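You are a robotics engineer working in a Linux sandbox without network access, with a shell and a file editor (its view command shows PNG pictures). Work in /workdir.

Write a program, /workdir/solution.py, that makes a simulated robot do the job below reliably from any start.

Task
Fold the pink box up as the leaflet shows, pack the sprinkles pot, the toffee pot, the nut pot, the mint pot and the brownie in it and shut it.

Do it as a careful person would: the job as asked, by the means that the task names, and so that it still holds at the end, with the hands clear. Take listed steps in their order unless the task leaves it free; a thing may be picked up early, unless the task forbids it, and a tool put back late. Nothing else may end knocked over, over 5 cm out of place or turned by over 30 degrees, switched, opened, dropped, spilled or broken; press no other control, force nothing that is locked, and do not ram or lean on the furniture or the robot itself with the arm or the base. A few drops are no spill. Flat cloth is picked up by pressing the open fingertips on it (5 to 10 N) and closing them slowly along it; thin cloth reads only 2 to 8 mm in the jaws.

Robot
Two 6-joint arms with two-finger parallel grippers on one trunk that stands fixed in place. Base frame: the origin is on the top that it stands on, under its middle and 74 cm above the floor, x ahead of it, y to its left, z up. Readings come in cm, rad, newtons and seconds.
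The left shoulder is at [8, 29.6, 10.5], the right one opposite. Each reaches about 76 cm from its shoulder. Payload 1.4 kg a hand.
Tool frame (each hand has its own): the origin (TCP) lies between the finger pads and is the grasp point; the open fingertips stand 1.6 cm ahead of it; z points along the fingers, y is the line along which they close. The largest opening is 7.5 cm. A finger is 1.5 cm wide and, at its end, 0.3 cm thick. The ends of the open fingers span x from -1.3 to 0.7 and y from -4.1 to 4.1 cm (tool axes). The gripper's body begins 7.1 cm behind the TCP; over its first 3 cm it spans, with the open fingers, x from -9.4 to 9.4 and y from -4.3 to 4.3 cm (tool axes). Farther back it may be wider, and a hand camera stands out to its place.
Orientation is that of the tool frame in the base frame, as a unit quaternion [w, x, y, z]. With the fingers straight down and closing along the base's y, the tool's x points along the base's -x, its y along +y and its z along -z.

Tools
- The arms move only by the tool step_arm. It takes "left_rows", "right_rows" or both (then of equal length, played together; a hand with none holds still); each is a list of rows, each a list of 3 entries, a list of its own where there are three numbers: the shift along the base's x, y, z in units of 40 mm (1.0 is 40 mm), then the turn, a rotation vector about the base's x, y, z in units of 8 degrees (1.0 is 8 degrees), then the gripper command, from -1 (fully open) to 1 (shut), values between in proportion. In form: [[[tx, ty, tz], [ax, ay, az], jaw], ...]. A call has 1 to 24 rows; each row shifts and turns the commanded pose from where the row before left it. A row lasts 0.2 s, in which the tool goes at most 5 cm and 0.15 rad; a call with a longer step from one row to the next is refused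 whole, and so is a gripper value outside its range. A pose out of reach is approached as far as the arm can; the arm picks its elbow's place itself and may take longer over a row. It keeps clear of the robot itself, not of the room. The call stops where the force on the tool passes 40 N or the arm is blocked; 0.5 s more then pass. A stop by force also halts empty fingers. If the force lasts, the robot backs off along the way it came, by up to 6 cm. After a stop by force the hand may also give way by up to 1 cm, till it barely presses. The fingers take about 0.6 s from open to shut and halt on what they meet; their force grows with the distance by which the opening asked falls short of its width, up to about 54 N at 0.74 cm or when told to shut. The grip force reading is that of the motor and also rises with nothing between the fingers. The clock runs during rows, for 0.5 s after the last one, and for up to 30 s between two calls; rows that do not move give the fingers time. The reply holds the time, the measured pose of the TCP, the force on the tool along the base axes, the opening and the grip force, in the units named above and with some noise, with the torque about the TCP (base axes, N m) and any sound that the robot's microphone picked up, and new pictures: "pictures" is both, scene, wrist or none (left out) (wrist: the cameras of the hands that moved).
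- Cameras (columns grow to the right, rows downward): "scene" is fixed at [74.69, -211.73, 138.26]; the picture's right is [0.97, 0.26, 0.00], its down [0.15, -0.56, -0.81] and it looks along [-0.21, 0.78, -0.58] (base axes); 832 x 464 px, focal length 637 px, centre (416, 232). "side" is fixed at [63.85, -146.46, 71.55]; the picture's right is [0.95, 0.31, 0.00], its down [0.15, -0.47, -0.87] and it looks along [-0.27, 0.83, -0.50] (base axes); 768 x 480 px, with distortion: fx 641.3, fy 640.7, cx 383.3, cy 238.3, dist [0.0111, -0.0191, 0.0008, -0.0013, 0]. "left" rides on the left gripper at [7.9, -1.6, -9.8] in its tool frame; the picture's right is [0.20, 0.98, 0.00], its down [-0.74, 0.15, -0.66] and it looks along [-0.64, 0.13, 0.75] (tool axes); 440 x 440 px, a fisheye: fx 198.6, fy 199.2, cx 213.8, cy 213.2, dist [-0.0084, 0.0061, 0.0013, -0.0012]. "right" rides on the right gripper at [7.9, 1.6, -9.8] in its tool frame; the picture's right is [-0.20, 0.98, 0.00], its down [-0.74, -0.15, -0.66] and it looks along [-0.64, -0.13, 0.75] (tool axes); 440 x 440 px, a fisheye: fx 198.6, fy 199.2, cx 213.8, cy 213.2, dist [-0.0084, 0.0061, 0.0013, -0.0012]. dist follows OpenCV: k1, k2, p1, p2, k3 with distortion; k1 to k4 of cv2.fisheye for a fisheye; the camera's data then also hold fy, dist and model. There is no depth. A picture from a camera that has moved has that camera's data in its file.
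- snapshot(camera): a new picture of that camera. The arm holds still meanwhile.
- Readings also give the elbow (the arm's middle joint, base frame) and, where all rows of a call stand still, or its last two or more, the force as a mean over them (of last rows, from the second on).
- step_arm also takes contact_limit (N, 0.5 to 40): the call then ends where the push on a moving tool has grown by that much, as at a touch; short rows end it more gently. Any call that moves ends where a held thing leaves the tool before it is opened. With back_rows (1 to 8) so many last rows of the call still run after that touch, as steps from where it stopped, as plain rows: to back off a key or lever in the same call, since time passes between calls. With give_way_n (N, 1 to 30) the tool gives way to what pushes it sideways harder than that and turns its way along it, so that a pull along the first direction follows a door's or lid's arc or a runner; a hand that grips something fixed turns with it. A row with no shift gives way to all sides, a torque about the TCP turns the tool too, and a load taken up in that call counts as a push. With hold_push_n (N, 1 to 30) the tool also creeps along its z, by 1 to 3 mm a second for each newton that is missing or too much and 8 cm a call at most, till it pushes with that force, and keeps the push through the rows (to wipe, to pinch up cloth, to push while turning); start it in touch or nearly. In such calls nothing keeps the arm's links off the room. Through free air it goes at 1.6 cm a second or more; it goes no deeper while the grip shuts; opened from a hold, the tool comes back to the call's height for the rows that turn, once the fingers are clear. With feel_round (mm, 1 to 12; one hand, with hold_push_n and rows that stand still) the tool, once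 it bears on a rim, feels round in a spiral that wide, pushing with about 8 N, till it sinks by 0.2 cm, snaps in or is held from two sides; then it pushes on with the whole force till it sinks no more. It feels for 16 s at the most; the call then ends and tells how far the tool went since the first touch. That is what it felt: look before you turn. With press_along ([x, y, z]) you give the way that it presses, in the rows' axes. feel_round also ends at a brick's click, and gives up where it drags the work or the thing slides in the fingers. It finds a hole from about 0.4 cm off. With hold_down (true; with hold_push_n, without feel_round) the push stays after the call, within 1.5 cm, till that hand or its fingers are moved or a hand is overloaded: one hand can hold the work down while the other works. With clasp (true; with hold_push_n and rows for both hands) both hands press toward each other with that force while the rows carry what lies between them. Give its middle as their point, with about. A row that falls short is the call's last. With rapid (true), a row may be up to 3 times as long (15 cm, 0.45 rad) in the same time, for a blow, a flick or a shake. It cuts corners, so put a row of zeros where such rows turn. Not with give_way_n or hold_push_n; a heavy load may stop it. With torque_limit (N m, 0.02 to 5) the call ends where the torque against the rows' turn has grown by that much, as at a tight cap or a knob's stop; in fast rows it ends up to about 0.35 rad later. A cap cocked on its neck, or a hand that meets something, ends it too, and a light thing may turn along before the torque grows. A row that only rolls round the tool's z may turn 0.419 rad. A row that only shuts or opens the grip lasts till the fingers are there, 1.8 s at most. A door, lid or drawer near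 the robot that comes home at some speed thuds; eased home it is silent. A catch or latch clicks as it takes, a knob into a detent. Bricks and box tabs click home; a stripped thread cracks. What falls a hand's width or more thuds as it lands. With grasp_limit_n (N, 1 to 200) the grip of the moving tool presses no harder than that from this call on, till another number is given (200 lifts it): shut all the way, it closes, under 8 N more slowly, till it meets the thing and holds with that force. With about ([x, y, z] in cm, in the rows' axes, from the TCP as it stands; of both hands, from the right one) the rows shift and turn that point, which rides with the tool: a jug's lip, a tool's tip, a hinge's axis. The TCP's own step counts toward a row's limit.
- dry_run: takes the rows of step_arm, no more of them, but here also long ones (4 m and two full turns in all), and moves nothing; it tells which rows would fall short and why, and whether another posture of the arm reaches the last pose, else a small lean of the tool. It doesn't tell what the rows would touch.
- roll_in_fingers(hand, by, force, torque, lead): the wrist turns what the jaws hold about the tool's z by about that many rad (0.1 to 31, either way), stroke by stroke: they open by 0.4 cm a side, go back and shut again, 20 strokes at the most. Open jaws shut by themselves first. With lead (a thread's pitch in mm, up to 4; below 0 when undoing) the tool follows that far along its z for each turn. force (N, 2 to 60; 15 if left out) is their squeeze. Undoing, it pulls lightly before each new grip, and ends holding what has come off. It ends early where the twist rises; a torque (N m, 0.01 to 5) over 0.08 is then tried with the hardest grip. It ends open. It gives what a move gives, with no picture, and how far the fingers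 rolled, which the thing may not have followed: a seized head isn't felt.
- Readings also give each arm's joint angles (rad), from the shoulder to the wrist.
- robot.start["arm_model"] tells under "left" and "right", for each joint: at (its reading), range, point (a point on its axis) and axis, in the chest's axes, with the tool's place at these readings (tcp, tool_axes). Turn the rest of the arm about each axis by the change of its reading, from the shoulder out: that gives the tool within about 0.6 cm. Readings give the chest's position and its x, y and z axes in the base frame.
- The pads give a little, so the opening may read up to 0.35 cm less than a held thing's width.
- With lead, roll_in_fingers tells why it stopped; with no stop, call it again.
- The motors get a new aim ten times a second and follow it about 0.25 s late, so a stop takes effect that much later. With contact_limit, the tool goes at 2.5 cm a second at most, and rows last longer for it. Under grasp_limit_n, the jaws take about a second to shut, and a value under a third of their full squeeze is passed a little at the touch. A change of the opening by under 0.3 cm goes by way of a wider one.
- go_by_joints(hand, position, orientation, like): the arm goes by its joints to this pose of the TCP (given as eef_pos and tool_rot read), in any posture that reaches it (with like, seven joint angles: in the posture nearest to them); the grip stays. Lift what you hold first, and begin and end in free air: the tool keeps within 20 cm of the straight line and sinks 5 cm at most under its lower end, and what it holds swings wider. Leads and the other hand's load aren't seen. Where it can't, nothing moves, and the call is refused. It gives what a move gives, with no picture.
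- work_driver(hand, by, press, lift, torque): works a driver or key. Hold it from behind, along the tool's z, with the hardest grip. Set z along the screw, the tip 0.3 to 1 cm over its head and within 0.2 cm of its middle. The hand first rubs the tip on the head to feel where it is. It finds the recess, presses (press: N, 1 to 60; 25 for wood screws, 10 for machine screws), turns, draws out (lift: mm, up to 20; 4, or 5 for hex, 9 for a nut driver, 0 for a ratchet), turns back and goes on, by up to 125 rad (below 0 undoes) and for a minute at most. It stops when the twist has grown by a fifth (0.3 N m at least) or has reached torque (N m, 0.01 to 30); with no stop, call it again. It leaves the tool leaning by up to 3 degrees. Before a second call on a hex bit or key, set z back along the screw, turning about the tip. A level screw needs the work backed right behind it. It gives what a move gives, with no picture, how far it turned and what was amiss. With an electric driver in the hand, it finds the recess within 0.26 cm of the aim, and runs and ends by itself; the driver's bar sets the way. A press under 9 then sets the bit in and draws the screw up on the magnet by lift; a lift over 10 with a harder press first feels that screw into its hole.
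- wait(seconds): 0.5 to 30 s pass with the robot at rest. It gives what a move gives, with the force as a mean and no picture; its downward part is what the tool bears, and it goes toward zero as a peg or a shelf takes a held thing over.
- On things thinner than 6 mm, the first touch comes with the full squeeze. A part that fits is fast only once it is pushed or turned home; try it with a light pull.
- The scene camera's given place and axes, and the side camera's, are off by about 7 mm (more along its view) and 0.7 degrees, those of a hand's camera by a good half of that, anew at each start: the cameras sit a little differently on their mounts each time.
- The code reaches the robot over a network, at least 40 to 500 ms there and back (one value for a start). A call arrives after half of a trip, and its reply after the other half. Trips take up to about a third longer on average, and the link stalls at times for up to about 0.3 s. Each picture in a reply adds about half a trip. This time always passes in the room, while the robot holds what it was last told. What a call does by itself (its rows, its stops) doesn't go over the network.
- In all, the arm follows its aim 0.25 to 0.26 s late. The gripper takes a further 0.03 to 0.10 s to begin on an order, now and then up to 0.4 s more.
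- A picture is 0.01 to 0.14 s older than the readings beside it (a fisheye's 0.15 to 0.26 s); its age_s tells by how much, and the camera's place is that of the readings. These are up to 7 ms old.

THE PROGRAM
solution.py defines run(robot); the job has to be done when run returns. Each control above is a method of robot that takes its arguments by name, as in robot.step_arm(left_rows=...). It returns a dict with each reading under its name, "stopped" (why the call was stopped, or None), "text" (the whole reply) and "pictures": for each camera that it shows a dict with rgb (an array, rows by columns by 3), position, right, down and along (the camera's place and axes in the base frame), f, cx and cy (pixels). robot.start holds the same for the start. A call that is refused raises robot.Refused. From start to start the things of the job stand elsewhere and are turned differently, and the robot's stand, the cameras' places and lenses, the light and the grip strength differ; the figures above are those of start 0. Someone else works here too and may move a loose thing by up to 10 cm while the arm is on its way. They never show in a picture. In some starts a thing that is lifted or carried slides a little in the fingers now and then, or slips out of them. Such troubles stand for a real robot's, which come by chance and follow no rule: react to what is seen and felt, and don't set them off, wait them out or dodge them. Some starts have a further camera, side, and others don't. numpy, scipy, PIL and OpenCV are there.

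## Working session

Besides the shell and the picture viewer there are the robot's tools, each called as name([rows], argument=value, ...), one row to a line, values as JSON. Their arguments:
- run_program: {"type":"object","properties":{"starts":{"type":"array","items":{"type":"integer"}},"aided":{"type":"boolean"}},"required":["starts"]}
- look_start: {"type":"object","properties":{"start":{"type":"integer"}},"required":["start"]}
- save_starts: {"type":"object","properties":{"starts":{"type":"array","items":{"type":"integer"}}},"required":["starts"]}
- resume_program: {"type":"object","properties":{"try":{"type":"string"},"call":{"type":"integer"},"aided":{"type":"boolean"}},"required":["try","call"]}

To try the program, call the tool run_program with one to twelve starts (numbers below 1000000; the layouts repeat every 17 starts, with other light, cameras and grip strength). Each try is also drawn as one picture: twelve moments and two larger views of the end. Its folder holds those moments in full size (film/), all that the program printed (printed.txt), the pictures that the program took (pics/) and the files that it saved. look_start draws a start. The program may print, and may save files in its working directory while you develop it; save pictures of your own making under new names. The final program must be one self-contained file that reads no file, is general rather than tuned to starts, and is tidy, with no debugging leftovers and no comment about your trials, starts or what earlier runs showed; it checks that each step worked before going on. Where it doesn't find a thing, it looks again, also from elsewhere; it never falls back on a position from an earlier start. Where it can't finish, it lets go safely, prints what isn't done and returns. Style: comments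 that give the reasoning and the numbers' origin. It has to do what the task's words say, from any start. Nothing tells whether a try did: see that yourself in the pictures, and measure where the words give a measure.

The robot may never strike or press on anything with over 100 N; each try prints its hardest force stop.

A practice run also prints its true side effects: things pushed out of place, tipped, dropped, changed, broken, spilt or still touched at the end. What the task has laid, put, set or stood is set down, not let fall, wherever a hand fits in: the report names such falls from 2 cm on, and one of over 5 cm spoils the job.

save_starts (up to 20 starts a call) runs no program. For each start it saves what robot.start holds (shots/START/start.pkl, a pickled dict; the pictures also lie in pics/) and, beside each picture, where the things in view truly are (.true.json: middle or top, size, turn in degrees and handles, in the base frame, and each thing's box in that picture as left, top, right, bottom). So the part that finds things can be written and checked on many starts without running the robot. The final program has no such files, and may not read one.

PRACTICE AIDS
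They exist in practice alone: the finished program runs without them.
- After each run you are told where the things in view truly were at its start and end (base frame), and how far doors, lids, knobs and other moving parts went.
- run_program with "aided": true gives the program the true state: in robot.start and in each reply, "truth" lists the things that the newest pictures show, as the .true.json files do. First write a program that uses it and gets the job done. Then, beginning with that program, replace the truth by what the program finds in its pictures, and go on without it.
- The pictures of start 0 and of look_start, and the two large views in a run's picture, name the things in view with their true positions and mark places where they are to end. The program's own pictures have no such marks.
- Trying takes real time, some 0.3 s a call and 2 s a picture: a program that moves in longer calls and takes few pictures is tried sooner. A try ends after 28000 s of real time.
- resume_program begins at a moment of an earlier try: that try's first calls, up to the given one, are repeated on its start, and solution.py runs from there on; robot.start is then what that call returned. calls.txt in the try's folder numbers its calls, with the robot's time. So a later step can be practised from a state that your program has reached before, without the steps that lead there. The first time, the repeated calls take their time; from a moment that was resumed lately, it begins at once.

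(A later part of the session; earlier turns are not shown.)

run_program(starts=[164,165,154,158,166,168,163], aided=true)

```text
start 164: the program ran to its end; ended at 1548 s after 734 calls; force stops 0; side effects: none; picture: runs/086_start164/film.png
truly, at the start (base frame, cm): pink box middle [25.6, -36.6, 0.2], turned 42.0 degrees; sprinkles pot middle [46.2, -58.3, 1.4], turned -21.0 degrees; pink box inside top [25.5, -36.4, 0.3], turned 42.0 degrees; toffee pot middle [23.2, -4.7, 1.4], turned -68.0 degrees; nut pot middle [49.8, -38.4, 1.4], turned -44.0 degrees; mint pot middle [58.8, -67.3, 1.4], turned 92.0 degrees; brownie middle [62.3, -38.6, 1.2], turned 147.0 degrees; pink box left front ear middle [25.1, -52.8, 0.2], turned to -0.0 degrees (shut 90.0, open 0.0); pink box left side middle [17.2, -44.1, 0.2], turned to 0.0 degrees (shut 90.0, open 0.0); black shaft seal middle [28.3, 15.6, 0.7], turned -43.0 degrees; pink box left back ear middle [9.5, -35.4, 0.2], turned to 0.0 degrees (shut 90.0, open 0.0); pink box front wall middle [33.4, -45.3, 0.2], turned to -0.0 degrees (shut 90.0, open 0.0); pink box wall top middle [35.4, -47.5, 0.2], turned to -0.0 degrees (shut 90.0, open 0.0); pink box inner wall middle [37.3, -49.6, 0.2], turned to 0.0 degrees (shut 90.0, open 0.0); pink box back wall middle [17.8, -27.8, 0.2], turned to -0.0 degrees (shut 90.0, open 0.0); pink box left lid wing middle [2.5, -26.1, 0.2], turned to 0.0 degrees (shut 90.0, open 0.0)
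truly, at the end (base frame, cm): pink box middle [31.9, -41.4, 0.2], turned 28.0 degrees; sprinkles pot middle [34.0, -36.0, 1.7], turned 67.0 degrees; pink box inside top [31.8, -41.2, 0.3], turned 28.0 degrees; toffee pot middle [26.0, -39.0, 1.7], turned -153.0 degrees; nut pot middle [30.2, -46.3, 1.7], turned -62.0 degrees; mint pot middle [37.6, -43.2, 1.7], turned 146.0 degrees; brownie middle [31.5, -41.0, 1.5], turned 163.0 degrees; pink box lid middle [31.6, -40.8, 4.9], turned to 94.5 degrees (shut 90.0, open 0.0); pink box back wall middle [27.5, -33.2, 2.7], turned to 87.7 degrees (shut 90.0, open 0.0); pink box right back ear middle [32.8, -30.9, 2.7], turned to 89.5 degrees (shut 90.0, open 0.0); pink box right lid wing middle [38.7, -37.2, 2.9], turned to 96.0 degrees (shut 90.0, open 0.0); pink box left back ear middle [22.6, -36.3, 2.7], turned to 89.5 degrees (shut 90.0, open 0.0); pink box right side middle [39.5, -37.3, 2.7], turned to 89.7 degrees (shut 90.0, open 0.0); pink box left lid wing middle [24.7, -44.7, 2.9], turned to 98.9 degrees (shut 90.0, open 0.0); pink box left side middle [24.3, -45.5, 2.7], turned to 90.6 degrees (shut 90.0, open 0.0); pink box wall top middle [36.1, -49.2, 5.3], turned to 79.8 degrees (shut 90.0, open 0.0)
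truly, parts that move: pink box left front ear turns from 90 (shut) to 0 (open) degrees: -0 at the start, -8.3 to 172 on the way, 89.6 at the end; pink box left side turns from 90 (shut) to 0 (open) degrees: 0 at the start, -0.1 to 138.7 on the way, 90.6 at the end; pink box left back ear turns from 90 (shut) to 0 (open) degrees: 0 at the start, -7.5 to 172 on the way, 89.5 at the end; pink box front wall turns from 90 (shut) to 0 (open) degrees: -0 at the start, -0 to 90.7 on the way, 89.5 at the end; pink box wall top turns from 90 (shut) to 0 (open) degrees: -0 at the start, -0 to 96.2 on the way, 79.8 at the end; pink box inner wall turns from 90 (shut) to 0 (open) degrees: 0 at the start, 0 to 107 on the way, 99.3 at the end; pink box back wall turns from 90 (shut) to 0 (open) degrees: -0 at the start, -17.4 to 89.2 on the way, 87.7 at the end; pink box left lid wing turns from 90 (shut) to 0 (open) degrees: 0 at the start, 0 to 169.9 on the way, 98.9 at the end
Done: the box is folded, packed and shut.

start 165: the program ran to its end; ended at 677 s after 332 calls; force stops 0; side effects: none; picture: runs/086_start165/film.png
truly, at the start (base frame, cm): pink box middle [30.0, -38.1, 0.2], turned 73.0 degrees; sprinkles pot middle [46.1, -47.8, 1.7], turned 45.0 degrees; pink box inside top [29.8, -38.1, 0.3], turned 73.0 degrees; toffee pot middle [17.3, 2.8, 1.4], turned 23.0 degrees; nut pot middle [62.6, -33.1, 1.4], turned 45.0 degrees; mint pot middle [60.1, -40.7, 1.4], turned 120.0 degrees; brownie middle [47.4, -22.8, 1.2], turned 31.0 degrees; pink box left back ear middle [15.5, -45.3, 0.2], turned to 0.0 degrees (shut 90.0, open 0.0); pink box left side middle [26.6, -48.8, 0.2], turned to 0.0 degrees (shut 90.0, open 0.0); black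 shaft seal middle [28.3, 15.6, 0.7], turned -43.0 degrees; pink box left lid wing middle [4.7, -41.0, 0.2], turned to 0.0 degrees (shut 90.0, open 0.0); pink box back wall middle [18.8, -34.6, 0.2], turned to -0.0 degrees (shut 90.0, open 0.0); pink box left front ear middle [37.9, -52.3, 0.2], turned to 0.0 degrees (shut 90.0, open 0.0); pink box lid middle [8.1, -31.3, 0.2], turned to -0.0 degrees (shut 90.0, open 0.0); pink box front wall middle [41.2, -41.6, 0.2], turned to -0.0 degrees (shut 90.0, open 0.0); pink box wall top middle [43.9, -42.4, 0.2], turned to -0.0 degrees (shut 90.0, open 0.0)
truly, at the end (base frame, cm): pink box middle [23.6, -24.2, 0.2], turned 42.0 degrees; sprinkles pot middle [59.6, -50.6, 1.4], turned 48.0 degrees; pink box inside top [23.5, -24.0, 0.3], turned 42.0 degrees; toffee pot middle [17.3, 9.0, 1.4], turned 15.0 degrees; nut pot middle [62.6, -33.1, 1.4], turned 45.0 degrees; mint pot middle [65.6, -48.4, 1.4], turned 127.0 degrees; brownie middle [25.2, 8.6, 1.2], turned 64.0 degrees; pink box inner wall middle [30.5, -31.7, 6.5], turned to 35.7 degrees (shut 90.0, open 0.0); pink box wall top middle [31.8, -33.2, 4.5], turned to 51.8 degrees (shut 90.0, open 0.0); pink box front wall middle [30.8, -32.1, 2.2], turned to 52.2 degrees (shut 90.0, open 0.0); pink box left front ear middle [24.8, -35.1, 3.4], turned to 88.0 degrees (shut 90.0, open 0.0); pink box right front ear middle [34.4, -26.4, 3.4], turned to 88.1 degrees (shut 90.0, open 0.0); pink box left side middle [16.7, -30.4, 2.6], turned to 75.0 degrees (shut 90.0, open 0.0); pink box right side middle [30.5, -17.9, 2.6], turned to 75.5 degrees (shut 90.0, open 0.0); pink box right lid wing middle [15.5, -0.1, 0.2], turned to 0.5 degrees (shut 90.0, open 0.0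); pink box left back ear middle [12.9, -22.1, 3.4], turned to 92.5 degrees (shut 90.0, open 0.0)
truly, parts that move: pink box left back ear turns from 90 (shut) to 0 (open) degrees: 0 at the start, -5.3 to 172 on the way, 92.5 at the end; pink box left side turns from 90 (shut) to 0 (open) degrees: 0 at the start, -0.1 to 137 on the way, 75 at the end; pink box left lid wing turns from 90 (shut) to 0 (open) degrees: 0 at the start, 0 to 0.1 on the way, 0.1 at the end; pink box back wall turns from 90 (shut) to 0 (open) degrees: -0 at the start, -1.9 to 6.5 on the way, 4.1 at the end; pink box left front ear turns from 90 (shut) to 0 (open) degrees: 0 at the start, -5.7 to 172 on the way, 88 at the end; pink box lid turns from 90 (shut) to 0 (open) degrees: -0 at the start, -0 to 0.2 on the way, 0 at the end; pink box front wall turns from 90 (shut) to 0 (open) degrees: -0 at the start, -0 to 90.7 on the way, 52.2 at the end; pink box wall top turns from 90 (shut) to 0 (open) degrees: -0 at the start, -0 to 90.9 on the way, 51.8 at the end
Giving up, since the front wall cannot be rolled over. Not done: rolling the front wall over, folding the back wall, the flap and the wings, packing the pots and the brownie, shutting the lid.

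start 154: the program ran to its end; ended at 1436 s after 741 calls; force stops 0; side effects: none; picture: runs/086_start154/film.png
truly, at the start (base frame, cm): pink box middle [24.5, 22.6, 0.2], turned -148.0 degrees; sprinkles pot middle [1.1, 51.3, 1.4], turned 20.0 degrees; pink box inside top [24.6, 22.4, 0.3], turned -148.0 degrees; toffee pot middle [0.9, -12.4, 1.4], turned 49.0 degrees; nut pot middle [29.2, 53.5, 1.4], turned 78.0 degrees; mint pot middle [12.3, 58.5, 1.4], turned -160.0 degrees; brownie middle [9.2, 69.4, 1.2], turned 0.0 degrees; pink box left side middle [34.0, 28.4, 0.2], turned to 0.0 degrees (shut 90.0, open 0.0); pink box left back ear middle [40.2, 18.5, 0.2], turned to 0.0 degrees (shut 90.0, open 0.0); pink box left front ear middle [27.9, 38.4, 0.2], turned to -0.0 degrees (shut 90.0, open 0.0); pink box back wall middle [30.7, 12.6, 0.2], turned to -0.0 degrees (shut 90.0, open 0.0); pink box front wall middle [18.3, 32.5, 0.2], turned to -0.0 degrees (shut 90.0, open 0.0); pink box left lid wing middle [45.4, 8.1, 0.2], turned to 0.0 degrees (shut 90.0, open 0.0); pink box lid flap middle [42.2, -6.1, 0.2], turned to 0.0 degrees (shut 90.0, open 0.0); pink box wall top middle [16.8, 35.0, 0.2], turned to -0.0 degrees (shut 90.0, open 0.0); pink box inner wall middle [15.3, 37.4, 0.2], turned to -0.0 degrees (shut 90.0, open 0.0)
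truly, at the end (base frame, cm): pink box middle [31.4, 37.3, 0.2], turned 148.0 degrees; sprinkles pot middle [30.4, 42.9, 1.7], turned -154.0 degrees; pink box inside top [31.4, 37.1, 0.3], turned 148.0 degrees; toffee pot middle [36.6, 38.0, 1.7], turned 136.0 degrees; nut pot middle [33.3, 31.0, 1.7], turned 113.0 degrees; mint pot middle [25.8, 35.8, 1.7], turned 169.0 degrees; brownie middle [31.0, 36.7, 1.5], turned -77.0 degrees; pink box lid middle [31.1, 36.7, 5.6], turned to 90.2 degrees (shut 90.0, open 0.0); pink box left lid wing middle [37.9, 32.8, 3.7], turned to 100.0 degrees (shut 90.0, open 0.0); pink box wall top middle [36.2, 44.8, 5.3], turned to 79.3 degrees (shut 90.0, open 0.0); pink box lid flap middle [35.7, 44.1, 3.9], turned to 89.1 degrees (shut 90.0, open 0.0); pink box right lid wing middle [24.4, 41.3, 3.6], turned to 91.2 degrees (shut 90.0, open 0.0); pink box left side middle [38.8, 32.7, 2.7], turned to 89.4 degrees (shut 90.0, open 0.0); pink box back wall middle [26.5, 29.4, 2.7], turned to 87.4 degrees (shut 90.0, open 0.0); pink box inner wall middle [35.9, 44.4, 2.9], turned to 99.8 degrees (shut 90.0, open 0.0); pink box right side middle [24.1, 41.9, 2.7], turned to 89.5 degrees (shut 90.0, open 0.0)
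truly, parts that move: pink box left side turns from 90 (shut) to 0 (open) degrees: 0 at the start, 0 to 138.9 on the way, 89.4 at the end; pink box left back ear turns from 90 (shut) to 0 (open) degrees: 0 at the start, -8.8 to 172 on the way, 89.4 at the end; pink box left front ear turns from 90 (shut) to 0 (open) degrees: -0 at the start, -9.6 to 172 on the way, 89.6 at the end; pink box back wall turns from 90 (shut) to 0 (open) degrees: -0 at the start, -2.5 to 90.5 on the way, 87.4 at the end; pink box front wall turns from 90 (shut) to 0 (open) degrees: -0 at the start, -0 to 90.6 on the way, 89.5 at the end; pink box left lid wing turns from 90 (shut) to 0 (open) degrees: 0 at the start, 0 to 170.8 on the way, 100 at the end; pink box lid flap turns from 90 (shut) to 0 (open) degrees: 0 at the start, 0 to 154.2 on the way, 89.1 at the end; pink box wall top turns from 90 (shut) to 0 (open) degrees: -0 at the start, -0 to 96.4 on the way, 79.3 at the end
Done: the box is folded, packed and shut.

start 158: the simulator could not run this start; take another

start 166: the program ran to its end; ended at 1523 s after 778 calls; force stops 0; side effects: none; picture: runs/086_start166/film.png
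truly, at the start (base frame, cm): pink box middle [26.5, -34.3, 0.2], turned 55.0 degrees; sprinkles pot middle [38.9, -18.6, 1.4], turned 65.0 degrees; pink box inside top [26.4, -34.2, 0.3], turned 55.0 degrees; toffee pot middle [12.1, -3.4, 1.4], turned -96.0 degrees; nut pot middle [50.3, -65.3, 1.4], turned -105.0 degrees; mint pot middle [65.8, -45.8, 1.4], turned 54.0 degrees; brownie middle [52.0, -52.4, 1.2], turned 161.0 degrees; pink box left side middle [20.2, -43.6, 0.2], turned to 0.0 degrees (shut 90.0, open 0.0); pink box left front ear middle [29.8, -50.2, 0.2], turned to -0.0 degrees (shut 90.0, open 0.0); black shaft seal middle [28.3, 15.6, 0.7], turned -43.0 degrees; pink box left back ear middle [10.6, -36.9, 0.2], turned to 0.0 degrees (shut 90.0, open 0.0); pink box front wall middle [36.2, -41.0, 0.2], turned to -0.0 degrees (shut 90.0, open 0.0); pink box wall top middle [38.6, -42.6, 0.2], turned to -0.0 degrees (shut 90.0, open 0.0); pink box back wall middle [16.9, -27.7, 0.2], turned to -0.0 degrees (shut 90.0, open 0.0); pink box inner wall middle [40.9, -44.3, 0.2], turned to 0.0 degrees (shut 90.0, open 0.0); pink box left lid wing middle [1.6, -29.5, 0.2], turned to 0.0 degrees (shut 90.0, open 0.0)
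truly, at the end (base frame, cm): pink box middle [31.8, -34.5, 0.2], turned 26.0 degrees; sprinkles pot middle [34.0, -28.6, 1.7], turned 144.0 degrees; pink box inside top [31.7, -34.4, 0.3], turned 26.0 degrees; toffee pot middle [26.1, -32.0, 1.7], turned 153.0 degrees; nut pot middle [30.0, -39.9, 1.7], turned -178.0 degrees; mint pot middle [38.4, -36.8, 1.7], turned 58.0 degrees; brownie middle [31.4, -34.4, 1.5], turned 161.0 degrees; pink box lid middle [31.5, -33.9, 4.9], turned to 93.9 degrees (shut 90.0, open 0.0); pink box wall top middle [35.6, -42.5, 5.3], turned to 77.3 degrees (shut 90.0, open 0.0); pink box inner wall middle [35.5, -42.2, 2.9], turned to 101.7 degrees (shut 90.0, open 0.0); pink box lid flap middle [35.3, -41.8, 2.5], turned to 86.0 degrees (shut 90.0, open 0.0); pink box front wall middle [35.8, -42.8, 2.7], turned to 89.6 degrees (shut 90.0, open 0.0); pink box right lid wing middle [38.9, -30.6, 2.9], turned to 92.7 degrees (shut 90.0, open 0.0); pink box right side middle [39.6, -30.7, 2.7], turned to 89.6 degrees (shut 90.0, open 0.0); pink box left lid wing middle [24.5, -37.7, 3.0], turned to 98.1 degrees (shut 90.0, open 0.0); pink box left side middle [24.0, -38.3, 2.7], turned to 89.6 degrees (shut 90.0, open 0.0)
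truly, parts that move: pink box left side turns from 90 (shut) to 0 (open) degrees: 0 at the start, -0.1 to 136.9 on the way, 89.6 at the end; pink box left front ear turns from 90 (shut) to 0 (open) degrees: -0 at the start, -6.8 to 172 on the way, 89.6 at the end; pink box left back ear turns from 90 (shut) to 0 (open) degrees: 0 at the start, -6.3 to 172 on the way, 88.9 at the end; pink box front wall turns from 90 (shut) to 0 (open) degrees: -0 at the start, -0 to 90.7 on the way, 89.6 at the end; pink box wall top turns from 90 (shut) to 0 (open) degrees: -0 at the start, -0 to 88.2 on the way, 77.3 at the end; pink box back wall turns from 90 (shut) to 0 (open) degrees: -0 at the start, -2.2 to 57.6 on the way, 51.5 at the end; pink box inner wall turns from 90 (shut) to 0 (open) degrees: 0 at the start, 0 to 109 on the way, 101.7 at the end; pink box left lid wing turns from 90 (shut) to 0 (open) degrees: 0 at the start, 0 to 170.1 on the way, 98.1 at the end
Done: the box is folded, packed and shut.

start 168: the program ran to its end; ended at 1684 s after 754 calls; force stops 1, the hardest at 43 N; side effects: none; picture: runs/086_start168/film.png
truly, at the start (base frame, cm): pink box middle [23.6, -38.8, 0.2], turned 48.0 degrees; sprinkles pot middle [43.4, -57.0, 1.4], turned 38.0 degrees; pink box inside top [23.4, -38.7, 0.3], turned 48.0 degrees; toffee pot middle [32.6, -14.6, 1.4], turned -69.0 degrees; nut pot middle [43.8, -28.7, 1.4], turned 160.0 degrees; mint pot middle [46.9, -41.3, 1.4], turned 83.0 degrees; brownie middle [54.2, -31.9, 1.2], turned 62.0 degrees; pink box left side middle [16.0, -47.1, 0.2], turned to 0.0 degrees (shut 90.0, open 0.0); pink box left front ear middle [24.7, -55.0, 0.2], turned to -0.0 degrees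 (shut 90.0, open 0.0); black shaft seal middle [24.7, 19.1, 0.7], turned -43.0 degrees; pink box left back ear middle [7.4, -39.3, 0.2], turned to 0.0 degrees (shut 90.0, open 0.0); pink box front wall middle [32.3, -46.7, 0.2], turned to -0.0 degrees (shut 90.0, open 0.0); pink box wall top middle [34.4, -48.6, 0.2], turned to -0.0 degrees (shut 90.0, open 0.0); pink box inner wall middle [36.5, -50.6, 0.2], turned to 0.0 degrees (shut 90.0, open 0.0); pink box back wall middle [14.9, -30.9, 0.2], turned to -0.0 degrees (shut 90.0, open 0.0); pink box right side middle [31.1, -30.5, 0.2], turned to 0.0 degrees (shut 90.0, open 0.0)
truly, at the end (base frame, cm): pink box middle [32.5, -37.3, 0.2], turned 31.0 degrees; sprinkles pot middle [34.2, -31.6, 1.7], turned 160.0 degrees; pink box inside top [32.4, -37.2, 0.3], turned 31.0 degrees; toffee pot middle [38.7, -38.6, 1.7], turned -85.0 degrees; nut pot middle [26.6, -35.5, 1.7], turned -157.0 degrees; mint pot middle [31.3, -42.2, 1.7], turned 4.0 degrees; brownie middle [32.2, -37.1, 1.5], turned 76.0 degrees; pink box lid middle [32.2, -36.7, 4.9], turned to 94.4 degrees (shut 90.0, open 0.0); pink box wall top middle [37.1, -44.9, 5.3], turned to 86.6 degrees (shut 90.0, open 0.0); pink box right lid wing middle [39.1, -32.9, 2.9], turned to 97.4 degrees (shut 90.0, open 0.0); pink box left lid wing middle [25.4, -41.1, 2.9], turned to 92.7 degrees (shut 90.0, open 0.0); pink box lid flap middle [36.7, -44.2, 2.5], turned to 85.4 degrees (shut 90.0, open 0.0); pink box inner wall middle [36.9, -44.6, 2.8], turned to 92.6 degrees (shut 90.0, open 0.0); pink box right side middle [40.0, -32.9, 2.7], turned to 89.6 degrees (shut 90.0, open 0.0); pink box left side middle [25.1, -41.8, 2.7], turned to 89.6 degrees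 (shut 90.0, open 0.0); pink box back wall middle [27.7, -29.4, 2.7], turned to 87.7 degrees (shut 90.0, open 0.0)
truly, parts that move: pink box left side turns from 90 (shut) to 0 (open) degrees: 0 at the start, 0 to 138.1 on the way, 89.6 at the end; pink box left front ear turns from 90 (shut) to 0 (open) degrees: -0 at the start, -7.6 to 172 on the way, 89.6 at the end; pink box left back ear turns from 90 (shut) to 0 (open) degrees: 0 at the start, -6.8 to 172 on the way, 90 at the end; pink box front wall turns from 90 (shut) to 0 (open) degrees: -0 at the start, -1.3 to 90.7 on the way, 89.4 at the end; pink box wall top turns from 90 (shut) to 0 (open) degrees: -0 at the start, -0 to 88.4 on the way, 86.6 at the end; pink box inner wall turns from 90 (shut) to 0 (open) degrees: 0 at the start, 0 to 108.4 on the way, 92.6 at the end; pink box back wall turns from 90 (shut) to 0 (open) degrees: -0 at the start, -7.6 to 88.9 on the way, 87.7 at the end; pink box right side turns from 90 (shut) to 0 (open) degrees: 0 at the start, -0.4 to 137 on the way, 89.6 at the end
Done: the box is folded, packed and shut.

start 163: the program ran to its end; ended at 1494 s after 795 calls; force stops 0; side effects: none; picture: runs/086_start163/film.png
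truly, at the start (base frame, cm): pink box middle [24.4, -39.4, 0.2], turned 50.0 degrees; sprinkles pot middle [62.1, -66.4, 1.4], turned -49.0 degrees; pink box inside top [24.3, -39.3, 0.3], turned 50.0 degrees; toffee pot middle [19.6, 0.2, 1.4], turned -134.0 degrees; nut pot middle [47.2, -52.9, 1.4], turned -135.0 degrees; mint pot middle [50.6, -38.4, 1.4], turned 155.0 degrees; brownie middle [61.9, -39.0, 1.2], turned -82.0 degrees; pink box left side middle [17.1, -48.0, 0.2], turned to 0.0 degrees (shut 90.0, open 0.0); pink box left front ear middle [26.1, -55.6, 0.2], turned to -0.0 degrees (shut 90.0, open 0.0); pink box left back ear middle [8.3, -40.4, 0.2], turned to 0.0 degrees (shut 90.0, open 0.0); black shaft seal middle [28.3, 15.6, 0.7], turned -43.0 degrees; pink box front wall middle [33.4, -47.0, 0.2], turned to -0.0 degrees (shut 90.0, open 0.0); pink box wall top middle [35.6, -48.9, 0.2], turned to -0.0 degrees (shut 90.0, open 0.0); pink box back wall middle [15.5, -31.8, 0.2], turned to -0.0 degrees (shut 90.0, open 0.0); pink box inner wall middle [37.7, -50.7, 0.2], turned to -0.0 degrees (shut 90.0, open 0.0); pink box left lid wing middle [0.1, -32.2, 0.2], turned to 0.0 degrees (shut 90.0, open 0.0)
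truly, at the end (base frame, cm): pink box middle [33.0, -36.4, 0.2], turned 33.0 degrees; sprinkles pot middle [31.8, -42.0, 1.7], turned 89.0 degrees; pink box inside top [32.9, -36.3, 0.3], turned 33.0 degrees; toffee pot middle [34.5, -30.5, 1.7], turned 144.0 degrees; nut pot middle [26.6, -34.8, 1.7], turned 102.0 degrees; mint pot middle [38.5, -37.5, 1.7], turned 138.0 degrees; brownie middle [32.7, -36.0, 1.5], turned -102.0 degrees; pink box lid middle [32.6, -35.8, 5.5], turned to 91.2 degrees (shut 90.0, open 0.0); pink box wall top middle [37.8, -43.8, 5.3], turned to 79.7 degrees (shut 90.0, open 0.0); pink box right lid wing middle [39.4, -31.8, 3.5], turned to 99.5 degrees (shut 90.0, open 0.0); pink box lid flap middle [37.3, -43.1, 3.5], turned to 88.3 degrees (shut 90.0, open 0.0); pink box left lid wing middle [26.2, -40.4, 3.5], turned to 98.2 degrees (shut 90.0, open 0.0); pink box inner wall middle [37.6, -43.5, 2.9], turned to 99.3 degrees (shut 90.0, open 0.0); pink box right side middle [40.2, -31.7, 2.7], turned to 89.5 degrees (shut 90.0, open 0.0); pink box left side middle [25.7, -41.1, 2.7], turned to 89.5 degrees (shut 90.0, open 0.0); pink box back wall middle [27.9, -28.6, 2.7], turned to 87.5 degrees (shut 90.0, open 0.0)
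truly, parts that move: pink box left side turns from 90 (shut) to 0 (open) degrees: 0 at the start, 0 to 137.1 on the way, 89.5 at the end; pink box left front ear turns from 90 (shut) to 0 (open) degrees: -0 at the start, -7.3 to 172 on the way, 89.6 at the end; pink box left back ear turns from 90 (shut) to 0 (open) degrees: 0 at the start, -6.5 to 172 on the way, 89.4 at the end; pink box front wall turns from 90 (shut) to 0 (open) degrees: -0 at the start, -0 to 90.6 on the way, 89.5 at the end; pink box wall top turns from 90 (shut) to 0 (open) degrees: -0 at the start, -0 to 96.5 on the way, 79.7 at the end; pink box back wall turns from 90 (shut) to 0 (open) degrees: -0 at the start, -2.4 to 90.6 on the way, 87.5 at the end; pink box inner wall turns from 90 (shut) to 0 (open) degrees: -0 at the start, -0 to 109.1 on the way, 99.3 at the end; pink box left lid wing turns from 90 (shut) to 0 (open) degrees: 0 at the start, 0 to 170.3 on the way, 98.2 at the end
Done: the box is folded, packed and shut.
```

```bash
cd /workdir; for r in 164 165 154 166 168 163; do echo == $r; grep -E 'FAILED|survey' runs/086_start$r/log.txt | sed 's/,-12|/|/g' | cut -c1-220; done; grep -n 'saved roll\|SAVE\|saved' runs/086_start165/log.txt; sed -n '/saved roll/,$p' runs/086_start165/log.txt | grep -v '!!' | cut -c1-250
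```

```text
== 164
   survey [pot(20.3,14.0|0.98), pot(74.4,-6.9|0.98), pot(62.8,9.4|0.97), brownie(71.4,18.1,148|0.94)]
   survey [pot(20.3,14.0|0.99), pot(74.4,-6.8|0.99), pot(62.8,9.4|0.98), brownie(71.4,18.1,147|0.95), pot(89.2,-4.2|0.89)]
== 165
   survey [pot(66.3,-1.0|0.98), pot(9.8,14.6|0.97), brownie(49.5,17.3,31|0.96), pot(70.6,13.4|0.96), pot(67.0,20.3|0.95)]
FAILED Stopped('stopped in row 1 (right hand): the held thing left the tool; the commanded pose is now the measured one') ['roll:2136', 'roll_front:1620', 'go:669', 'move:666']
FAILED GiveUp('the front wall cannot be rolled over') ['<genexpr>:2197', 'attempt:2061', 'front_wall:2146']
== 154
   survey [brownie(56.3,-42.1,-0|0.98), pot(50.6,-32.1|0.98), pot(58.8,-16.5|0.98), pot(37.4,-35.2|0.96), pot(-9.3,10.5|0.90)]
== 166
   survey [pot(39.8,13.9|0.97), pot(9.9,5.7|0.96), brownie(72.7,-0.7,162|0.96), pot(80.4,-10.7|0.94), pot(77.4,13.1|0.85)]
   survey [pot(39.8,13.9|0.97), brownie(72.7,-0.7,162|0.97), pot(9.9,5.7|0.96), pot(77.5,13.1|0.94), pot(80.4,-10.7|0.94)]
FAILED Stopped('the jaws have missed a pot') ['move_thing:1777']
   survey [pot(45.9,12.7|0.97), brownie(72.6,-0.6,162|0.96), pot(6.3,18.9|0.96), pot(80.5,-10.7|0.94), pot(77.3,13.2|0.86)]
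   survey [pot(45.9,12.7|0.97), brownie(72.7,-0.7,162|0.97), pot(6.3,18.9|0.96), pot(77.5,13.1|0.95), pot(80.5,-10.7|0.94)]
FAILED Stopped('stopped in row 8 (right hand): the held thing left the tool; the commanded pose is now the measured one') ['put_in:1970', 'move_thing:1783', 'travel:756']
   survey [pot(6.1,18.7|0.96), brownie(66.3,19.9,40|0.94), pot(69.8,13.9|0.94), pot(77.5,6.4|0.94), pot(77.1,13.6|0.91)]
FAILED Stopped('the card does not give') ['shut:2028', 'track:704']
== 168
   survey [pot(62.2,4.0|0.98), pot(70.8,-9.3|0.97), pot(33.4,12.9|0.97), pot(51.2,10.7|0.97), brownie(60.8,15.6,63|0.96)]
FAILED Stopped('stopped in row 14 (right hand): the force on the tool passed its limit at 43 N (the readings are from after the stop); the commanded pose is now the measured one') ['fold_side:1421', 'move:666']
== 163
   survey [pot(69.5,-5.3|0.98), pot(12.8,13.2|0.97), pot(61.8,7.2|0.93), brownie(70.2,14.5,97|0.88)]
   survey [pot(69.5,-5.3|0.98), pot(12.8,13.2|0.97), pot(61.9,7.3|0.94), brownie(70.2,14.4,97|0.93)]
   survey [pot(12.8,13.2|0.98), pot(69.6,-5.3|0.97), pot(61.9,7.3|0.94), brownie(70.2,14.5,96|0.92), pot(89.0,-4.6|0.77)]
   survey [pot(12.8,13.2|0.98), pot(69.6,-5.3|0.97), pot(61.9,7.3|0.94), brownie(70.2,14.5,96|0.92), pot(89.1,-4.3|0.88)]
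84:=== saved park at call 77
178:=== saved side_walls at call 177
230:=== saved ears at call 236
263:=== saved roll at call 271
=== saved roll at call 271
#272r call_helper:1455 t=585 box[ -1.   -10.38  17.75] err[-0.09  0.11 -0.2 ] r[ 0.8  0.5 -0.8] F[-1.  0. -1.] o=7.49/7.50 g=0.2  
#273r call_helper:1455 t=588 box[-19.13 -16.71  17.85] err[-0.03  0.15 -0.1 ] r[ 0.6  0.  -0.6] F[ 0. -0.  0.] o=7.49/7.50 g=0.2  
#274l call_helper:1455 t=590 box[-11.47  29.53  18.14] err[ 0.19 -0.23  0.2 ] r[-0.2 -0.2 -0.1] F[-0.  0.  0.] o=7.53/7.50 g=0.1  
#275l call_helper:1455 t=591 box[-14.33  28.19  18.08] err[ 0.15 -0.18  0.14] r[-0.2 -0.2 -0.1] F[ 0. -1.  0.] o=7.53/7.50 g=0.0  
#277l call_helper:1459 t=594 box[-9.06 15.45 14.01] err[0.02 0.05 0.02] r[-0.2 -0.1  0.1] F[-1.  2. -1.] o=7.53/7.50 g=0.1  
#279l call_helper:1459 t=597 box[-6.8  10.18 10.74] err[-0.03  0.32  0.25] r[0.4 0.2 0. ] F[-1.  3. -2.] o=7.53/7.50 g=0.0  
#280    fit l 174/234+262/347 134/140+263/355 113/115+216/299 A=1.8 box[23.8 23.5] 136.0  | T: BOX[24.0,-23.7,0.2] 44 tilt0 earBL=93 earBR=91 earFL=93 earFR=93 sideL=60 sideR=72
plan __init__:1551 0 0.3
#281l __init__:1553   t=600 box[-11.13   6.07   7.37] err[-0.32  0.55  0.04] r[1.  0.9 0. ] F[-0.  1.  2.] o=4.03/4.00 g=0.2  
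#282l __init__:1553   t=602 box[-10.02   3.93   4.01] err[-0.21  0.4  -0.  ] r[0.7 0.6 0.1] F[-0.  4.  0.] o=4.03/4.00 g=0.0  
#283l __init__:1554   t=603 box[-9.78  3.51  4.12] err[-0.18  0.39  0.11] r[0.9 0.4 0.2] F[-1.  2.  2.] o=0.21/0.00 g=58.2  
#284l stand:1559      t=605 box[-9.94  3.9   3.1 ] err[ 1.68 -2.86  2.71] r[-7.  -5.7 -1. ] F[-2.  5. 23.] o=0.21/0.00 g=58.1  
#285r roll:2134       t=608 box[ -1.81 -13.03  12.92] err[ 0.18 -0.03 -0.08] r[-0.2 -0.5  0.9] F[-1.  3. -2.] o=7.49/7.50 g=0.0  
#286    fit r 109/120+78/112 A=1.7 box[ 24.1 -23.5] 43.3 sideR=76~1.0 | T: BOX[24.2,-23.7,0.2] 43 tilt0 earBL=93 earBR=91 earFL=93 earFR=93 front=17 sideR=72
#287r square_side:1540 t=612 box[-12.91  -5.33   9.47] err[0. 0. 0.] r[0. 0. 0.] F[-0. -1.  2.] o=0.01/0.00 g=38.6  ["right hand out of reach, approached as far as the arm can: row 11 (row 11: the arm would meet the robot's body; short by 1.9 cm and 
#288r square_side:1540 t=613 box[-13.05  -5.96  11.96] err[-0.14 -0.63 -0.04] r[-1.7  0.2 -0.4] F[ 1.  0. -1.] o=0.01/0.00 g=38.8  
#289r anchor:618      t=614 box[-12.98  -5.53  11.96] err[-0.07 -0.2  -0.04] r[-0.3 -0.1 -0.4] F[ 1.  1. -1.] o=0.01/0.00 g=39.3  
#290r square_side:1540 t=615 box[-12.91  -5.04   7.61] err[-0.02  0.46 -0.11] r[1.3 0.3 0.2] F[0. 0. 0.] o=0.01/0.00 g=38.8  
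#291r square_side:1541 t=618 box[-9.47 -5.19  4.77] err[-0.85  0.37 -0.51] r[0.7 3.  0. ] F[-6.  1.  0.] o=0.01/0.00 g=39.1  
#292r square_side:1542 t=622 box[-11.74  -5.78   5.14] err[-0.13 -0.26  0.12] r[-0.7  0.2 -0.4] F[ 1. -1. -1.] o=0.01/0.00 g=38.5  
#293r square_side:1543 t=623 box[-11.82  -6.23  10.22] err[-0.09 -0.45  0.08] r[-1.2  0.1 -0.4] F[ 1.  1. -2.] o=0.01/0.00 g=38.4  
#295r roll_front:1604 t=633 box[ -0.32 -21.31   3.95] err[0.02 0.07 0.27] r[ 0.4  0.  -0.4] F[0. 0. 1.] o=0.01/0.00 g=38.4  
#296r step:1596       t=634 box[ -0.39 -19.93   3.06] err[-0.04  0.02 -0.04] r[ 0.8  0.2 -0. ] F[ 1. -2.  0.] o=0.01/0.00 g=39.2  
      tips [  0.2 -19.3   1.6] [  0.2 -19.3   1.6] off [-0.1 -0.  -0.3] [-0.1 -0.  -0.3]
      follow [-0.02  0.    0.  ] -0.1
#297r step:1596       t=635 box[ -0.05 -19.34   5.5 ] err[ 0.25 -0.5  -0.25] r[-0.9 -0.5  0.8] F[ 1. -4. -0.] o=0.01/0.00 g=38.4  
      tips [  0.6 -18.8   4. ] [  0.6 -18.8   4. ] off [ 0.3 -0.6 -0.2] [ 0.3 -0.5 -0.2]
      follow [-0.03  0.    0.  ] -0.1
#298r step:1596       t=636 box[ -0.07 -17.91   7.63] err[ 0.52 -1.16 -0.34] r[-2.7 -1.3  1.2] F[ 2. -5.  0.] o=0.01/0.00 g=38.8  
      tips [  0.6 -17.4   6.2] [  0.6 -17.4   6.2] off [ 0.3 -0.7 -0.1] [ 0.3 -0.7 -0.1]
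      follow [-0.03 -0.01  0.  ] -0.1
#299r step:1596       t=637 box[ -0.23 -17.69   8.42] err[ 0.62 -1.41 -0.36] r[-3.4 -1.9  0.9] F[ 1. -6.  2.] o=4.09/4.10 g=0.0  
      tips [  0.4 -19.1   6.3] [  0.4 -15.2   7.6] off [ 0.1 -0.3  0. ] [ 0.1 -0.3 -0. ]
      follow [-0.03 -0.01  0.  ] -0.1
#300r step:1596       t=638 box[ -0.45 -14.84   9.61] err[ 0.5  -1.15 -0.32] r[-2.4 -1.3  0.9] F[ 1. -4. -0.] o=4.09/4.10 g=0.1  
      tips [  0.2 -16.2   7.4] [  0.2 -12.4   8.9] off [-0.1  0.3  0. ] [-0.1  0.3  0.1]
      follow [-0.03 -0.01  0.  ] -0.1
#301l stand:1559      t=640 box[-8.3   3.78  3.47] err[ 0.22 -2.41  2.31] r[-6.7 -1.2 -0. ] F[-6.  1. 25.] o=0.23/0.00 g=57.4  
      follow [-0.18 -0.21  0.  ] 0.3
#302r step:1596       t=641 box[ -0.6  -12.96  10.19] err[ 0.21 -0.68 -0.1 ] r[-1.3 -0.4  0.7] F[ 2. -3.  1.] o=4.11/4.10 g=0.0  
      tips [  0.  -14.3   8. ] [  0.  -10.5   9.4] off [-0.3  0.4  0.1] [-0.3  0.4  0.2]
      follow [-0.18 -0.21  0.  ] 0.3
#303r step:1596       t=642 box[ -0.5  -11.6   10.45] err[ 0.04 -0.33  0.01] r[-0.5  0.1  1.1] F[-1. -3.  0.] o=4.11/4.10 g=0.0  
      tips [  0.1 -13.    8.3] [ 0.1 -9.1  9.6] off [-0.2  0.4  0.1] [-0.2  0.4  0.1]
      follow [-0.15 -0.24  0.  ] 0.5
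      bend 7
#304r step:1596       t=643 box[ -0.38 -10.25  10.61] err[ 0.   -0.4   0.13] r[-1.2 -0.1  1.1] F[-2. -5.  3.] o=4.07/4.10 g=0.1  
      tips [  0.3 -11.9   8.6] [ 0.3 -7.9  9.5] off [-0.  -0.1  0.1] [-0.  -0.1  0.1]
      follow [-0.16 -0.24  0.  ] 0.5
      bend 24
#305r step:1596       t=644 box[-0.27 -9.34 10.3 ] err[ 0.06 -0.6   0.14] r[-1.6 -0.1  1.2] F[-1. -4.  4.] o=4.07/4.10 g=0.0  
      tips [  0.4 -11.1   8.4] [ 0.4 -7.1  9.1] off [ 0.1 -0.2  0. ] [ 0.1 -0.2 -0. ]
      follow [-0.16 -0.24  0.  ] 0.5
      bend 36
#306r step:1596       t=645 box[-0.18 -8.65  9.88] err[ 0.22 -0.87  0.13] r[-2.1 -0.3  1.2] F[-1. -5.  3.] o=4.09/4.10 g=0.1  
      tips [  0.5 -10.5   8.1] [ 0.5 -6.4  8.6] off [ 0.2 -0.3  0. ] [ 0.2 -0.3 -0. ]
      follow [-0.16 -0.24  0.  ] 0.5
      bend 47
#307r step:1596       t=646 box[-0.14 -8.4   9.45] err[ 0.42 -0.86  0.22] r[-2.2 -1.   0.8] F[-1. -4.  4.] o=5.17/5.20 g=0.1  
      tips [  0.5 -10.8   7.7] [ 0.5 -5.7  8.1] off [0.2 0.  0.1] [ 0.2 -0.   0.1]
      follow [-0.14 -0.27  0.  ] 0.6
      bend 58
#308r step:1596       t=647 box[-0.16 -7.9   8.83] err[ 0.59 -0.79  0.33] r[-1.8 -1.4  0.8] F[-0. -3.  4.] o=5.16/5.20 g=0.1  
      tips [  0.5 -10.4   7.1] [ 0.5 -5.2  7.4] off [0.2 0.1 0.1] [0.2 0.1 0.1]
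      follow [-0.14 -0.27  0.  ] 0.6
      bend 67
#309r step:1596       t=648 box[-0.2  -7.61  7.99] err[ 0.73 -0.74  0.36] r[-1.5 -1.5  0.9] F[-0. -4.  6.] o=5.16/5.20 g=0.1  
      tips [  0.4 -10.1   6.3] [ 0.4 -4.9  6.6] off [0.1 0.1 0. ] [0.1 0.  0. ]
      follow [-0.14 -0.27  0.  ] 0.6
      bend 78
#310r step:1596       t=649 box[-0.24 -7.51  7.09] err[ 0.83 -0.81  0.47] r[-1.6 -2.2  0.6] F[-0. -2. 12.] o=5.16/5.20 g=0.0  
      tips [  0.4 -10.    5.4] [ 0.4 -4.9  5.7] off [ 0.1 -0.1  0.1] [ 0.1 -0.1  0.1]
      follow [-0.14 -0.28  0.  ] 0.6
      bend 90
#311r roll_front:1611 t=650 box[-0.38 -7.86  8.18] err[ 0.68 -0.49  0.14] r[-1.1 -1.6 -0.4] F[0. 1. 1.] o=5.17/5.20 g=0.0  
#312r roll_front:1611 t=651 box[-0.4  -7.52  6.75] err[ 0.67 -0.8   0.42] r[-1.5 -1.9  0.3] F[ 0. -3. 10.] o=5.16/5.20 g=0.1  
#313r roll_front:1611 t=653 box[-0.46 -7.8   8.11] err[ 0.6  -0.43  0.08] r[-1.4 -1.2 -0.2] F[0. 1. 0.] o=5.17/5.20 g=0.0  
#314r roll_front:1611 t=654 box[-0.4  -7.5   6.72] err[ 0.66 -0.78  0.39] r[-1.5 -1.5  0.4] F[-0. -4.  7.] o=5.16/5.20 g=0.0  
#315r roll_front:1611 t=656 box[-0.5 -7.8  8.2] err[ 0.56 -0.43  0.17] r[-1.  -1.  -0.3] F[-0.  1.  0.] o=5.17/5.20 g=0.0  
#316r roll_front:1611 t=657 box[-0.45 -7.42  6.75] err[ 0.61 -0.71  0.42] r[-1.7 -1.3  0.6] F[ 1. -3.  7.] o=5.16/5.20 g=0.0  
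      bend 94
#317r step:1596       t=658 box[-0.49 -7.42  5.93] err[ 0.46 -0.47  0.44] r[-1.2 -0.9  0.2] F[ 1. -2.  7.] o=5.17/5.20 g=0.0  
      tips [ 0.1 -9.9  4.2] [ 0.2 -4.7  4.5] off [-0.2  0.3  0. ] [-0.1  0.2  0. ]
      follow [-0.15 -0.28  0.  ] 0.6
      bend 104
#318l roll_front:1614 t=660 box[-8.36  3.35  4.22] err[-0.06 -0.42  0.75] r[-1.3 -0.2 -0.4] F[-3.  2. 10.] o=0.23/0.00 g=58.5  
#319l roll_front:1614 t=661 box[-8.34  3.62  3.77] err[-0.03 -0.19  0.32] r[-0.6 -0.3 -0.3] F[-0.  0.  0.] o=2.53/2.50 g=0.0  
#320r roll_front:1616 t=663 box[-0.52 -7.01  5.58] err[ 0.27 -0.26  0.23] r[-0.5 -0.6  0.5] F[-1. -1.  4.] o=4.45/4.48 g=0.7  
      tips [ 0.1 -9.2  4. ] [ 0.1 -4.8  4. ] off [-0.2  0.2 -0.2] [-0.2  0.2 -0.2]
#321r roll_front:1616 t=664 box[-0.52 -7.09  5.02] err[0.08 0.09 0.23] r[ 0.2 -0.2  0.4] F[-0. -1.  5.] o=3.99/4.03 g=0.5  
      tips [ 0.1 -9.1  3.4] [ 0.1 -5.1  3.5] off [-0.2  0.4 -0. ] [-0.2  0.3  0. ]
#322r roll_front:1616 t=665 box[-0.47 -7.59  4.3 ] err[-0.05  0.24  0.14] r[ 0.7  0.1 -0.4] F[ 0. -0.  3.] o=3.44/3.41 g=3.3  
      tips [ 0.1 -9.3  2.7] [ 0.2 -5.9  2.7] off [-0.2  0.2 -0.1] [-0.1  0.2 -0.1]
#323r roll_front:1618 t=666 box[-0.34 -7.7   4.15] err[0. 0. 0.] r[0. 0. 0.] F[-0.  0. -0.] o=2.99/2.70 g=1.9 stopped in row 1 (right hand): the held thing left the tool; the commanded pose is now the measured one 
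#324r roll_front:1618 t=667 box[-0.49 -7.86  3.84] err[-0.21  0.44  0.23] r[ 1.2  0.2 -1.1] F[-1.  1.  4.] o=2.73/2.70 g=1.4  
      tips [ 0.1 -9.2  2.3] [ 0.2 -6.5  2.3] off [-0.2  0.2  0.1] [-0.1  0.2  0.1]
#325r roll_front:1618 t=668 box[-0.36 -7.99  3.29] err[-0.23  0.5   0.27] r[ 1.3  0.3 -1. ] F[-0.  1.  4.] o=2.73/2.70 g=1.0  
      tips [ 0.3 -9.4  1.7] [ 0.3 -6.6  1.7] off [-0.  0.  0.] [-0.   0.1  0. ]
#326r roll_front:1620 t=669 box[-0.34 -7.97  3.29] err[0. 0. 0.] r[0. 0. 0.] F[-1. -0.  2.] o=2.72/2.70 g=1.0 stopped in row 1 (right hand): the held thing left the tool; the commanded pose is now the measured one 
roll was stopped: stopped in row 1 (right hand): the held thing left the tool; the commanded pose is now the measured one
FAILED Stopped('stopped in row 1 (right hand): the held thing left the tool; the commanded pose is now the measured one') ['roll:2136', 'roll_front:1620', 'go:669', 'move:666']
#327    peek BOX[24.1,-24.0,0.2] 44 tilt0 earBR=90 earFL=90 earFR=90 front=89 inner=66 sideL=89 sideR=89 top=91
#328l get_clear:2052  t=670 box[-8.48  3.58  3.78] err[-0.13 -0.06  0.03] r[-0.   0.  -0.2] F[ 1. -2.  0.] o=3.81/3.83 g=0.0  
#329l get_clear:2054  t=672 box[-8.08  4.49 13.99] err[ 0.2  -0.57  0.61] r[-1.9 -1.1  0. ] F[-1.  3. -2.] o=3.81/3.83 g=0.0  
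#330r get_clear:2052  t=673 box[-0.31 -7.92  3.25] err[ 0.02  0.05 -0.04] r[ 0.1 -0.   0. ] F[-1.  0.  1.] o=4.08/4.02 g=1.3  
#331r get_clear:2054  t=675 box[-1.19 -8.19 12.94] err[ 0.25 -0.26 -0.08] r[-0.8 -0.5 -0.5] F[ 1.  1. -2.] o=4.02/4.02 g=1.0  
#332l get_clear:2055  t=677 box[-15.04  27.72  18.27] err[-0.06 -0.38  0.33] r[-0.9 -0.3 -1.1] F[ 1. -1.  2.] o=7.52/7.50 g=0.1  
Giving up, since the front wall cannot be rolled over. Not done: rolling the front wall over, folding the back wall, the flap and the wings, packing the pots and the brownie, shutting the lid.
FAILED GiveUp('the front wall cannot be rolled over') ['<genexpr>:2197', 'attempt:2061', 'front_wall:2146']
```

```bash
cd /workdir && sed -n 290,400p src/30_fold.py
```

```text
        return room(h, [(way[0][0] + 3.5 * Z, way[0][1])] + way, 0.2) - 0.2 * np.mean(slopes) - 0.0005 * abs(tilt), way
    _, way = max((path(tilt, roll) for tilt in (-30, -20, -10, 0, 10, 20) for roll in range(-100, 101, 20)), key=lambda w: w[0])
    p, R, _ = way[0]
    h.travel(p + 3.5 * Z, R, 0, grasp_limit_n=200)
    h.move(way, speed=1.5, rest=1)
    h.move(way[-2:1:-1], speed=0.2); PEEK(h)
    h.withdraw(0, 5)


class SideHold:
    """The other hand holds its near side wall and presses it on the table; its readings tell if the box slides."""
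    def __init__(s, g, y=3.5):
        s.g, s.y, s.p = g, y, (-(13.8 + REACH - 2.8), y, CARD / 2)
        grips = [frame(rot(Z, -pitch) @ X, cam) for pitch in (30, 35, 25) for cam in (Y, -Y)]
        s.R = grips[best(g, [[g.on('sideL', s.p, R), g.on('sideL', s.p, R, sideL=90)] for R in grips])]
        q, Q = g.on('sideL', s.p, s.R)
        g.travel(q - 4 * Q[:, 2], Q, 4.0, grasp_limit_n=200); g.go(q, Q, speed=1.5); g.note_lag()
        g.go(q, Q, 0, rest=2, trimmed=True); s.stand(g.angles['sideL'])

    def stand(s, degrees, force=24):
        """Hold the wall at this angle."""
        g = s.g; way = [g.on('sideL', s.p, s.R, sideL=a) for a in np.linspace(g.angles['sideL'], degrees, 4)[1:]]
        g.move([(*loaded(*w, -force * Z, g.at(-8.65, s.y, 0)), 0) for w in way], speed=1.0, turn=4, rest=1, trimmed=True)
        g.expect(2, sideL=degrees)

    def crease(s, h):
        """The point of the wall's crease under the jaws, and the crease's bearing, as the first hand sees them."""
        s.g.read(h.reply); p, R = s.g.pose(); R = R @ s.R.T
        return MIRROR @ (p + R @ [-8.65 - s.p[0], 0, 0]), bearing(MIRROR @ R[:, 1])

    def tie(s, h): s.tied = h.box(), s.crease(h)

    def follow(s, h):
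        """Move the first hand's model of the box by as much as the held wall has moved since they were tied."""
        ((c, B), (p0, a0)), (p, a) = s.tied, s.crease(h); H = rot(Z, a - a0)
        h.put((p + H @ (c - p0), H @ B)); DBG('      follow', B.T @ (h.box()[0] - c), round(a - a0, 1))


def roll_front(h, hold):
    """Push the front wall up against the side that the other hand holds, press the inner wall over the ears, and squeeze the two together."""
    gap = 4.1
    def under(front, lean, gap, more=0.0):
        """The leading finger's back under the free edge of the flat front panels, which stand at this angle."""
        edge, _ = on_front('inner', -19.8, 0, front); ahead, down = rot(X, lean) @ Y, rot(X, lean) @ -Z
        depth = min(1.5, (edge[2] - 0.55 - gap * ahead[2]) / -down[2])
        tip = edge + depth * down - (0.3 + 0.2 * depth) * ahead + more * Y
        return across(h, tip[1], tip[2], gap, lean)
    def on_inner(bend):
        """Where the fingertip bears on the inner wall. Of the fold's two creases, the outer one gives first."""
        top = min(0.85 * bend, 85)
        return on_front('inner', np.interp(bend, (40, 90, 180), (-18.3, -18.7, -18.4)), 0, 90.5, top, bend - top)[0]
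    def over(ahead, down):
        """The fingertip as far ahead as for the one bend, and as far down as for the other."""
        lean = max(3, 18 - ahead / 5)
        return across(h, on_inner(ahead)[1] - 0.3 * np.clip((100 - ahead) / 20, 0, 1), on_inner(down)[2], gap if ahead < 60 else 5.2, lean)
    def bent():
        """How far the fingertip has got round the fold."""
        p, R = h.pose(); c, B = h.box(); tip = B.T @ (p + REACH * R[:, 2] - c) + (h.opening / 2 + 0.3) * Y
        return math.degrees(math.atan2(tip[1] + 9.15, tip[2] - 5.5))
    def step(pose): h.track([pose], most=36); hold.follow(h)
    def bend_to(goal):
        for _ in range(14):
            bend = max(0, bent()); DBG('      bend', round(bend))
            if bend > goal: return
            step(over(bend + 18, bend + np.interp(bend, (30, 80), (4, 14))))
        raise Stopped('the inner wall does not go over')
    hold.tie(h); start = h.angles['front']; p, R, _ = under(start, 24, 0, -1.5)
    h.travel(p + 0.3 * Z, R, 0, over=9)
    for front, lean, opening in ((start, 24, 0), (start / 2 + 23, 23, 0), (46, 22, 0), (58, 20, gap), (72, 20, gap)): step(under(front, lean, opening))
    # The held side goes upright only now: earlier its ear would lock the front wall under it.
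    PEEK(h); hold.stand(95); h.read(hold.g.reply); hold.follow(h); PEEK(h)
    step(under(82, 20, gap)); step(over(0, 0)); bend_to(84)
    # The fold has pushed the free side's ear into the tray, where it would wedge the wall. Rocking lets it slide back.
    for stroke in range(9):
        bias = h.bias; h.press([over(72, 72)], speed=0.6); h.bias = bias; h.press([over(96, 96)], speed=0.6)
        if stroke > 1 and h.force[2] < 10: break
    bend_to(97)
    g = hold.g; p, R = g.pose(); g.go(p, R, speed=1, turn=3); g.go(None, None, 2.5); PEEK(h)
    for bend in (112, 126, 140):
        tip = on_inner(bend); h.track([across(h, tip[1], tip[2], tip[1] + 9.45, 0)], most=38, grasp_limit_n=40); PEEK(h)
    for force in (20, 26, 30, 26, 30):
        for z in (2.0, 1.5): h.track([across(h, -6.7, z, 2.7, 0)], most=38, grasp_limit_n=200)
        # The tabs ride over the base to their slots and lift the fold as they do, so the hand must not bear down yet.
        p, R = h.pose(); h.go(p, R, rest=1); h.grip(200); PEEK(h)
        # The jaws have drawn the box to where its front, at y = -9.3, lies on the outer pad.
        p, R = h.pose(); c, B = h.box(); h.put((c + B[:, 1] * ((p - c) @ B[:, 1] + 9.3 - max(0.97, h.opening) / 2), B))
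        # Two walls and an ear are 0.97 cm thick.
        if h.opening > 1.25: continue
        # Rocked about the fold's outer corner, the inner fingertip draws the inner wall down, and the tabs into their slots.
        h.grip(30); h.note_lag(); z = (h.pose()[0] - across(h, -8.33, 0, 0.97, 0)[0])[2]
        for lean, down in ((0, force), (7, force), (14, force), (0, 0)):
            t = math.radians(lean); p, R, _ = across(h, -8.33, z - 0.97 * math.sin(t), 0.97 * math.cos(t) + 3.9 * math.sin(t), -lean, (0, -down))
            h.press([(p, R, 0)], speed=0.5, turn=3, rest=1); PEEK(h)
        # A wall that has not caught springs open and bears on both pads.
        h.press([(None, None, 1.7)], rest=2, grasp_limit_n=200); PEEK(h)
        if h.squeeze < 1.2: break
    else: raise Stopped('the tabs do not catch in their slots')
    h.go(None, None, 4); h.withdraw(0, 6); PEEK(h)


def seat_tabs(h):
    """Press on the fold's inner crease till both tabs are heard to click into their slots."""
    for y, force in ((-8.5, 24), (-8.3, 28), (-8.7, 28), (-8.1, 30), (-8.5, 32), (-8.9, 30)):
        if h.clicks + h.other.clicks >= 2: break
        h.settle(*across(h, y, 6.2, 0, 0), within=0.1, speed=1.5); h.go(*across(h, y, 5.3, 0, 0), speed=0.5, trimmed=True)
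        h.press([across(h, y, 5.45, 0, 0, (0, -force))], speed=0.5, turn=2, rest=2); PEEK(h)
        h.go(*across(h, y, 5.6, 0, 0), speed=0.5, turn=2, trimmed=True); h.withdraw(0, 2)
    return h.clicks + h.other.clicks >= 2
```

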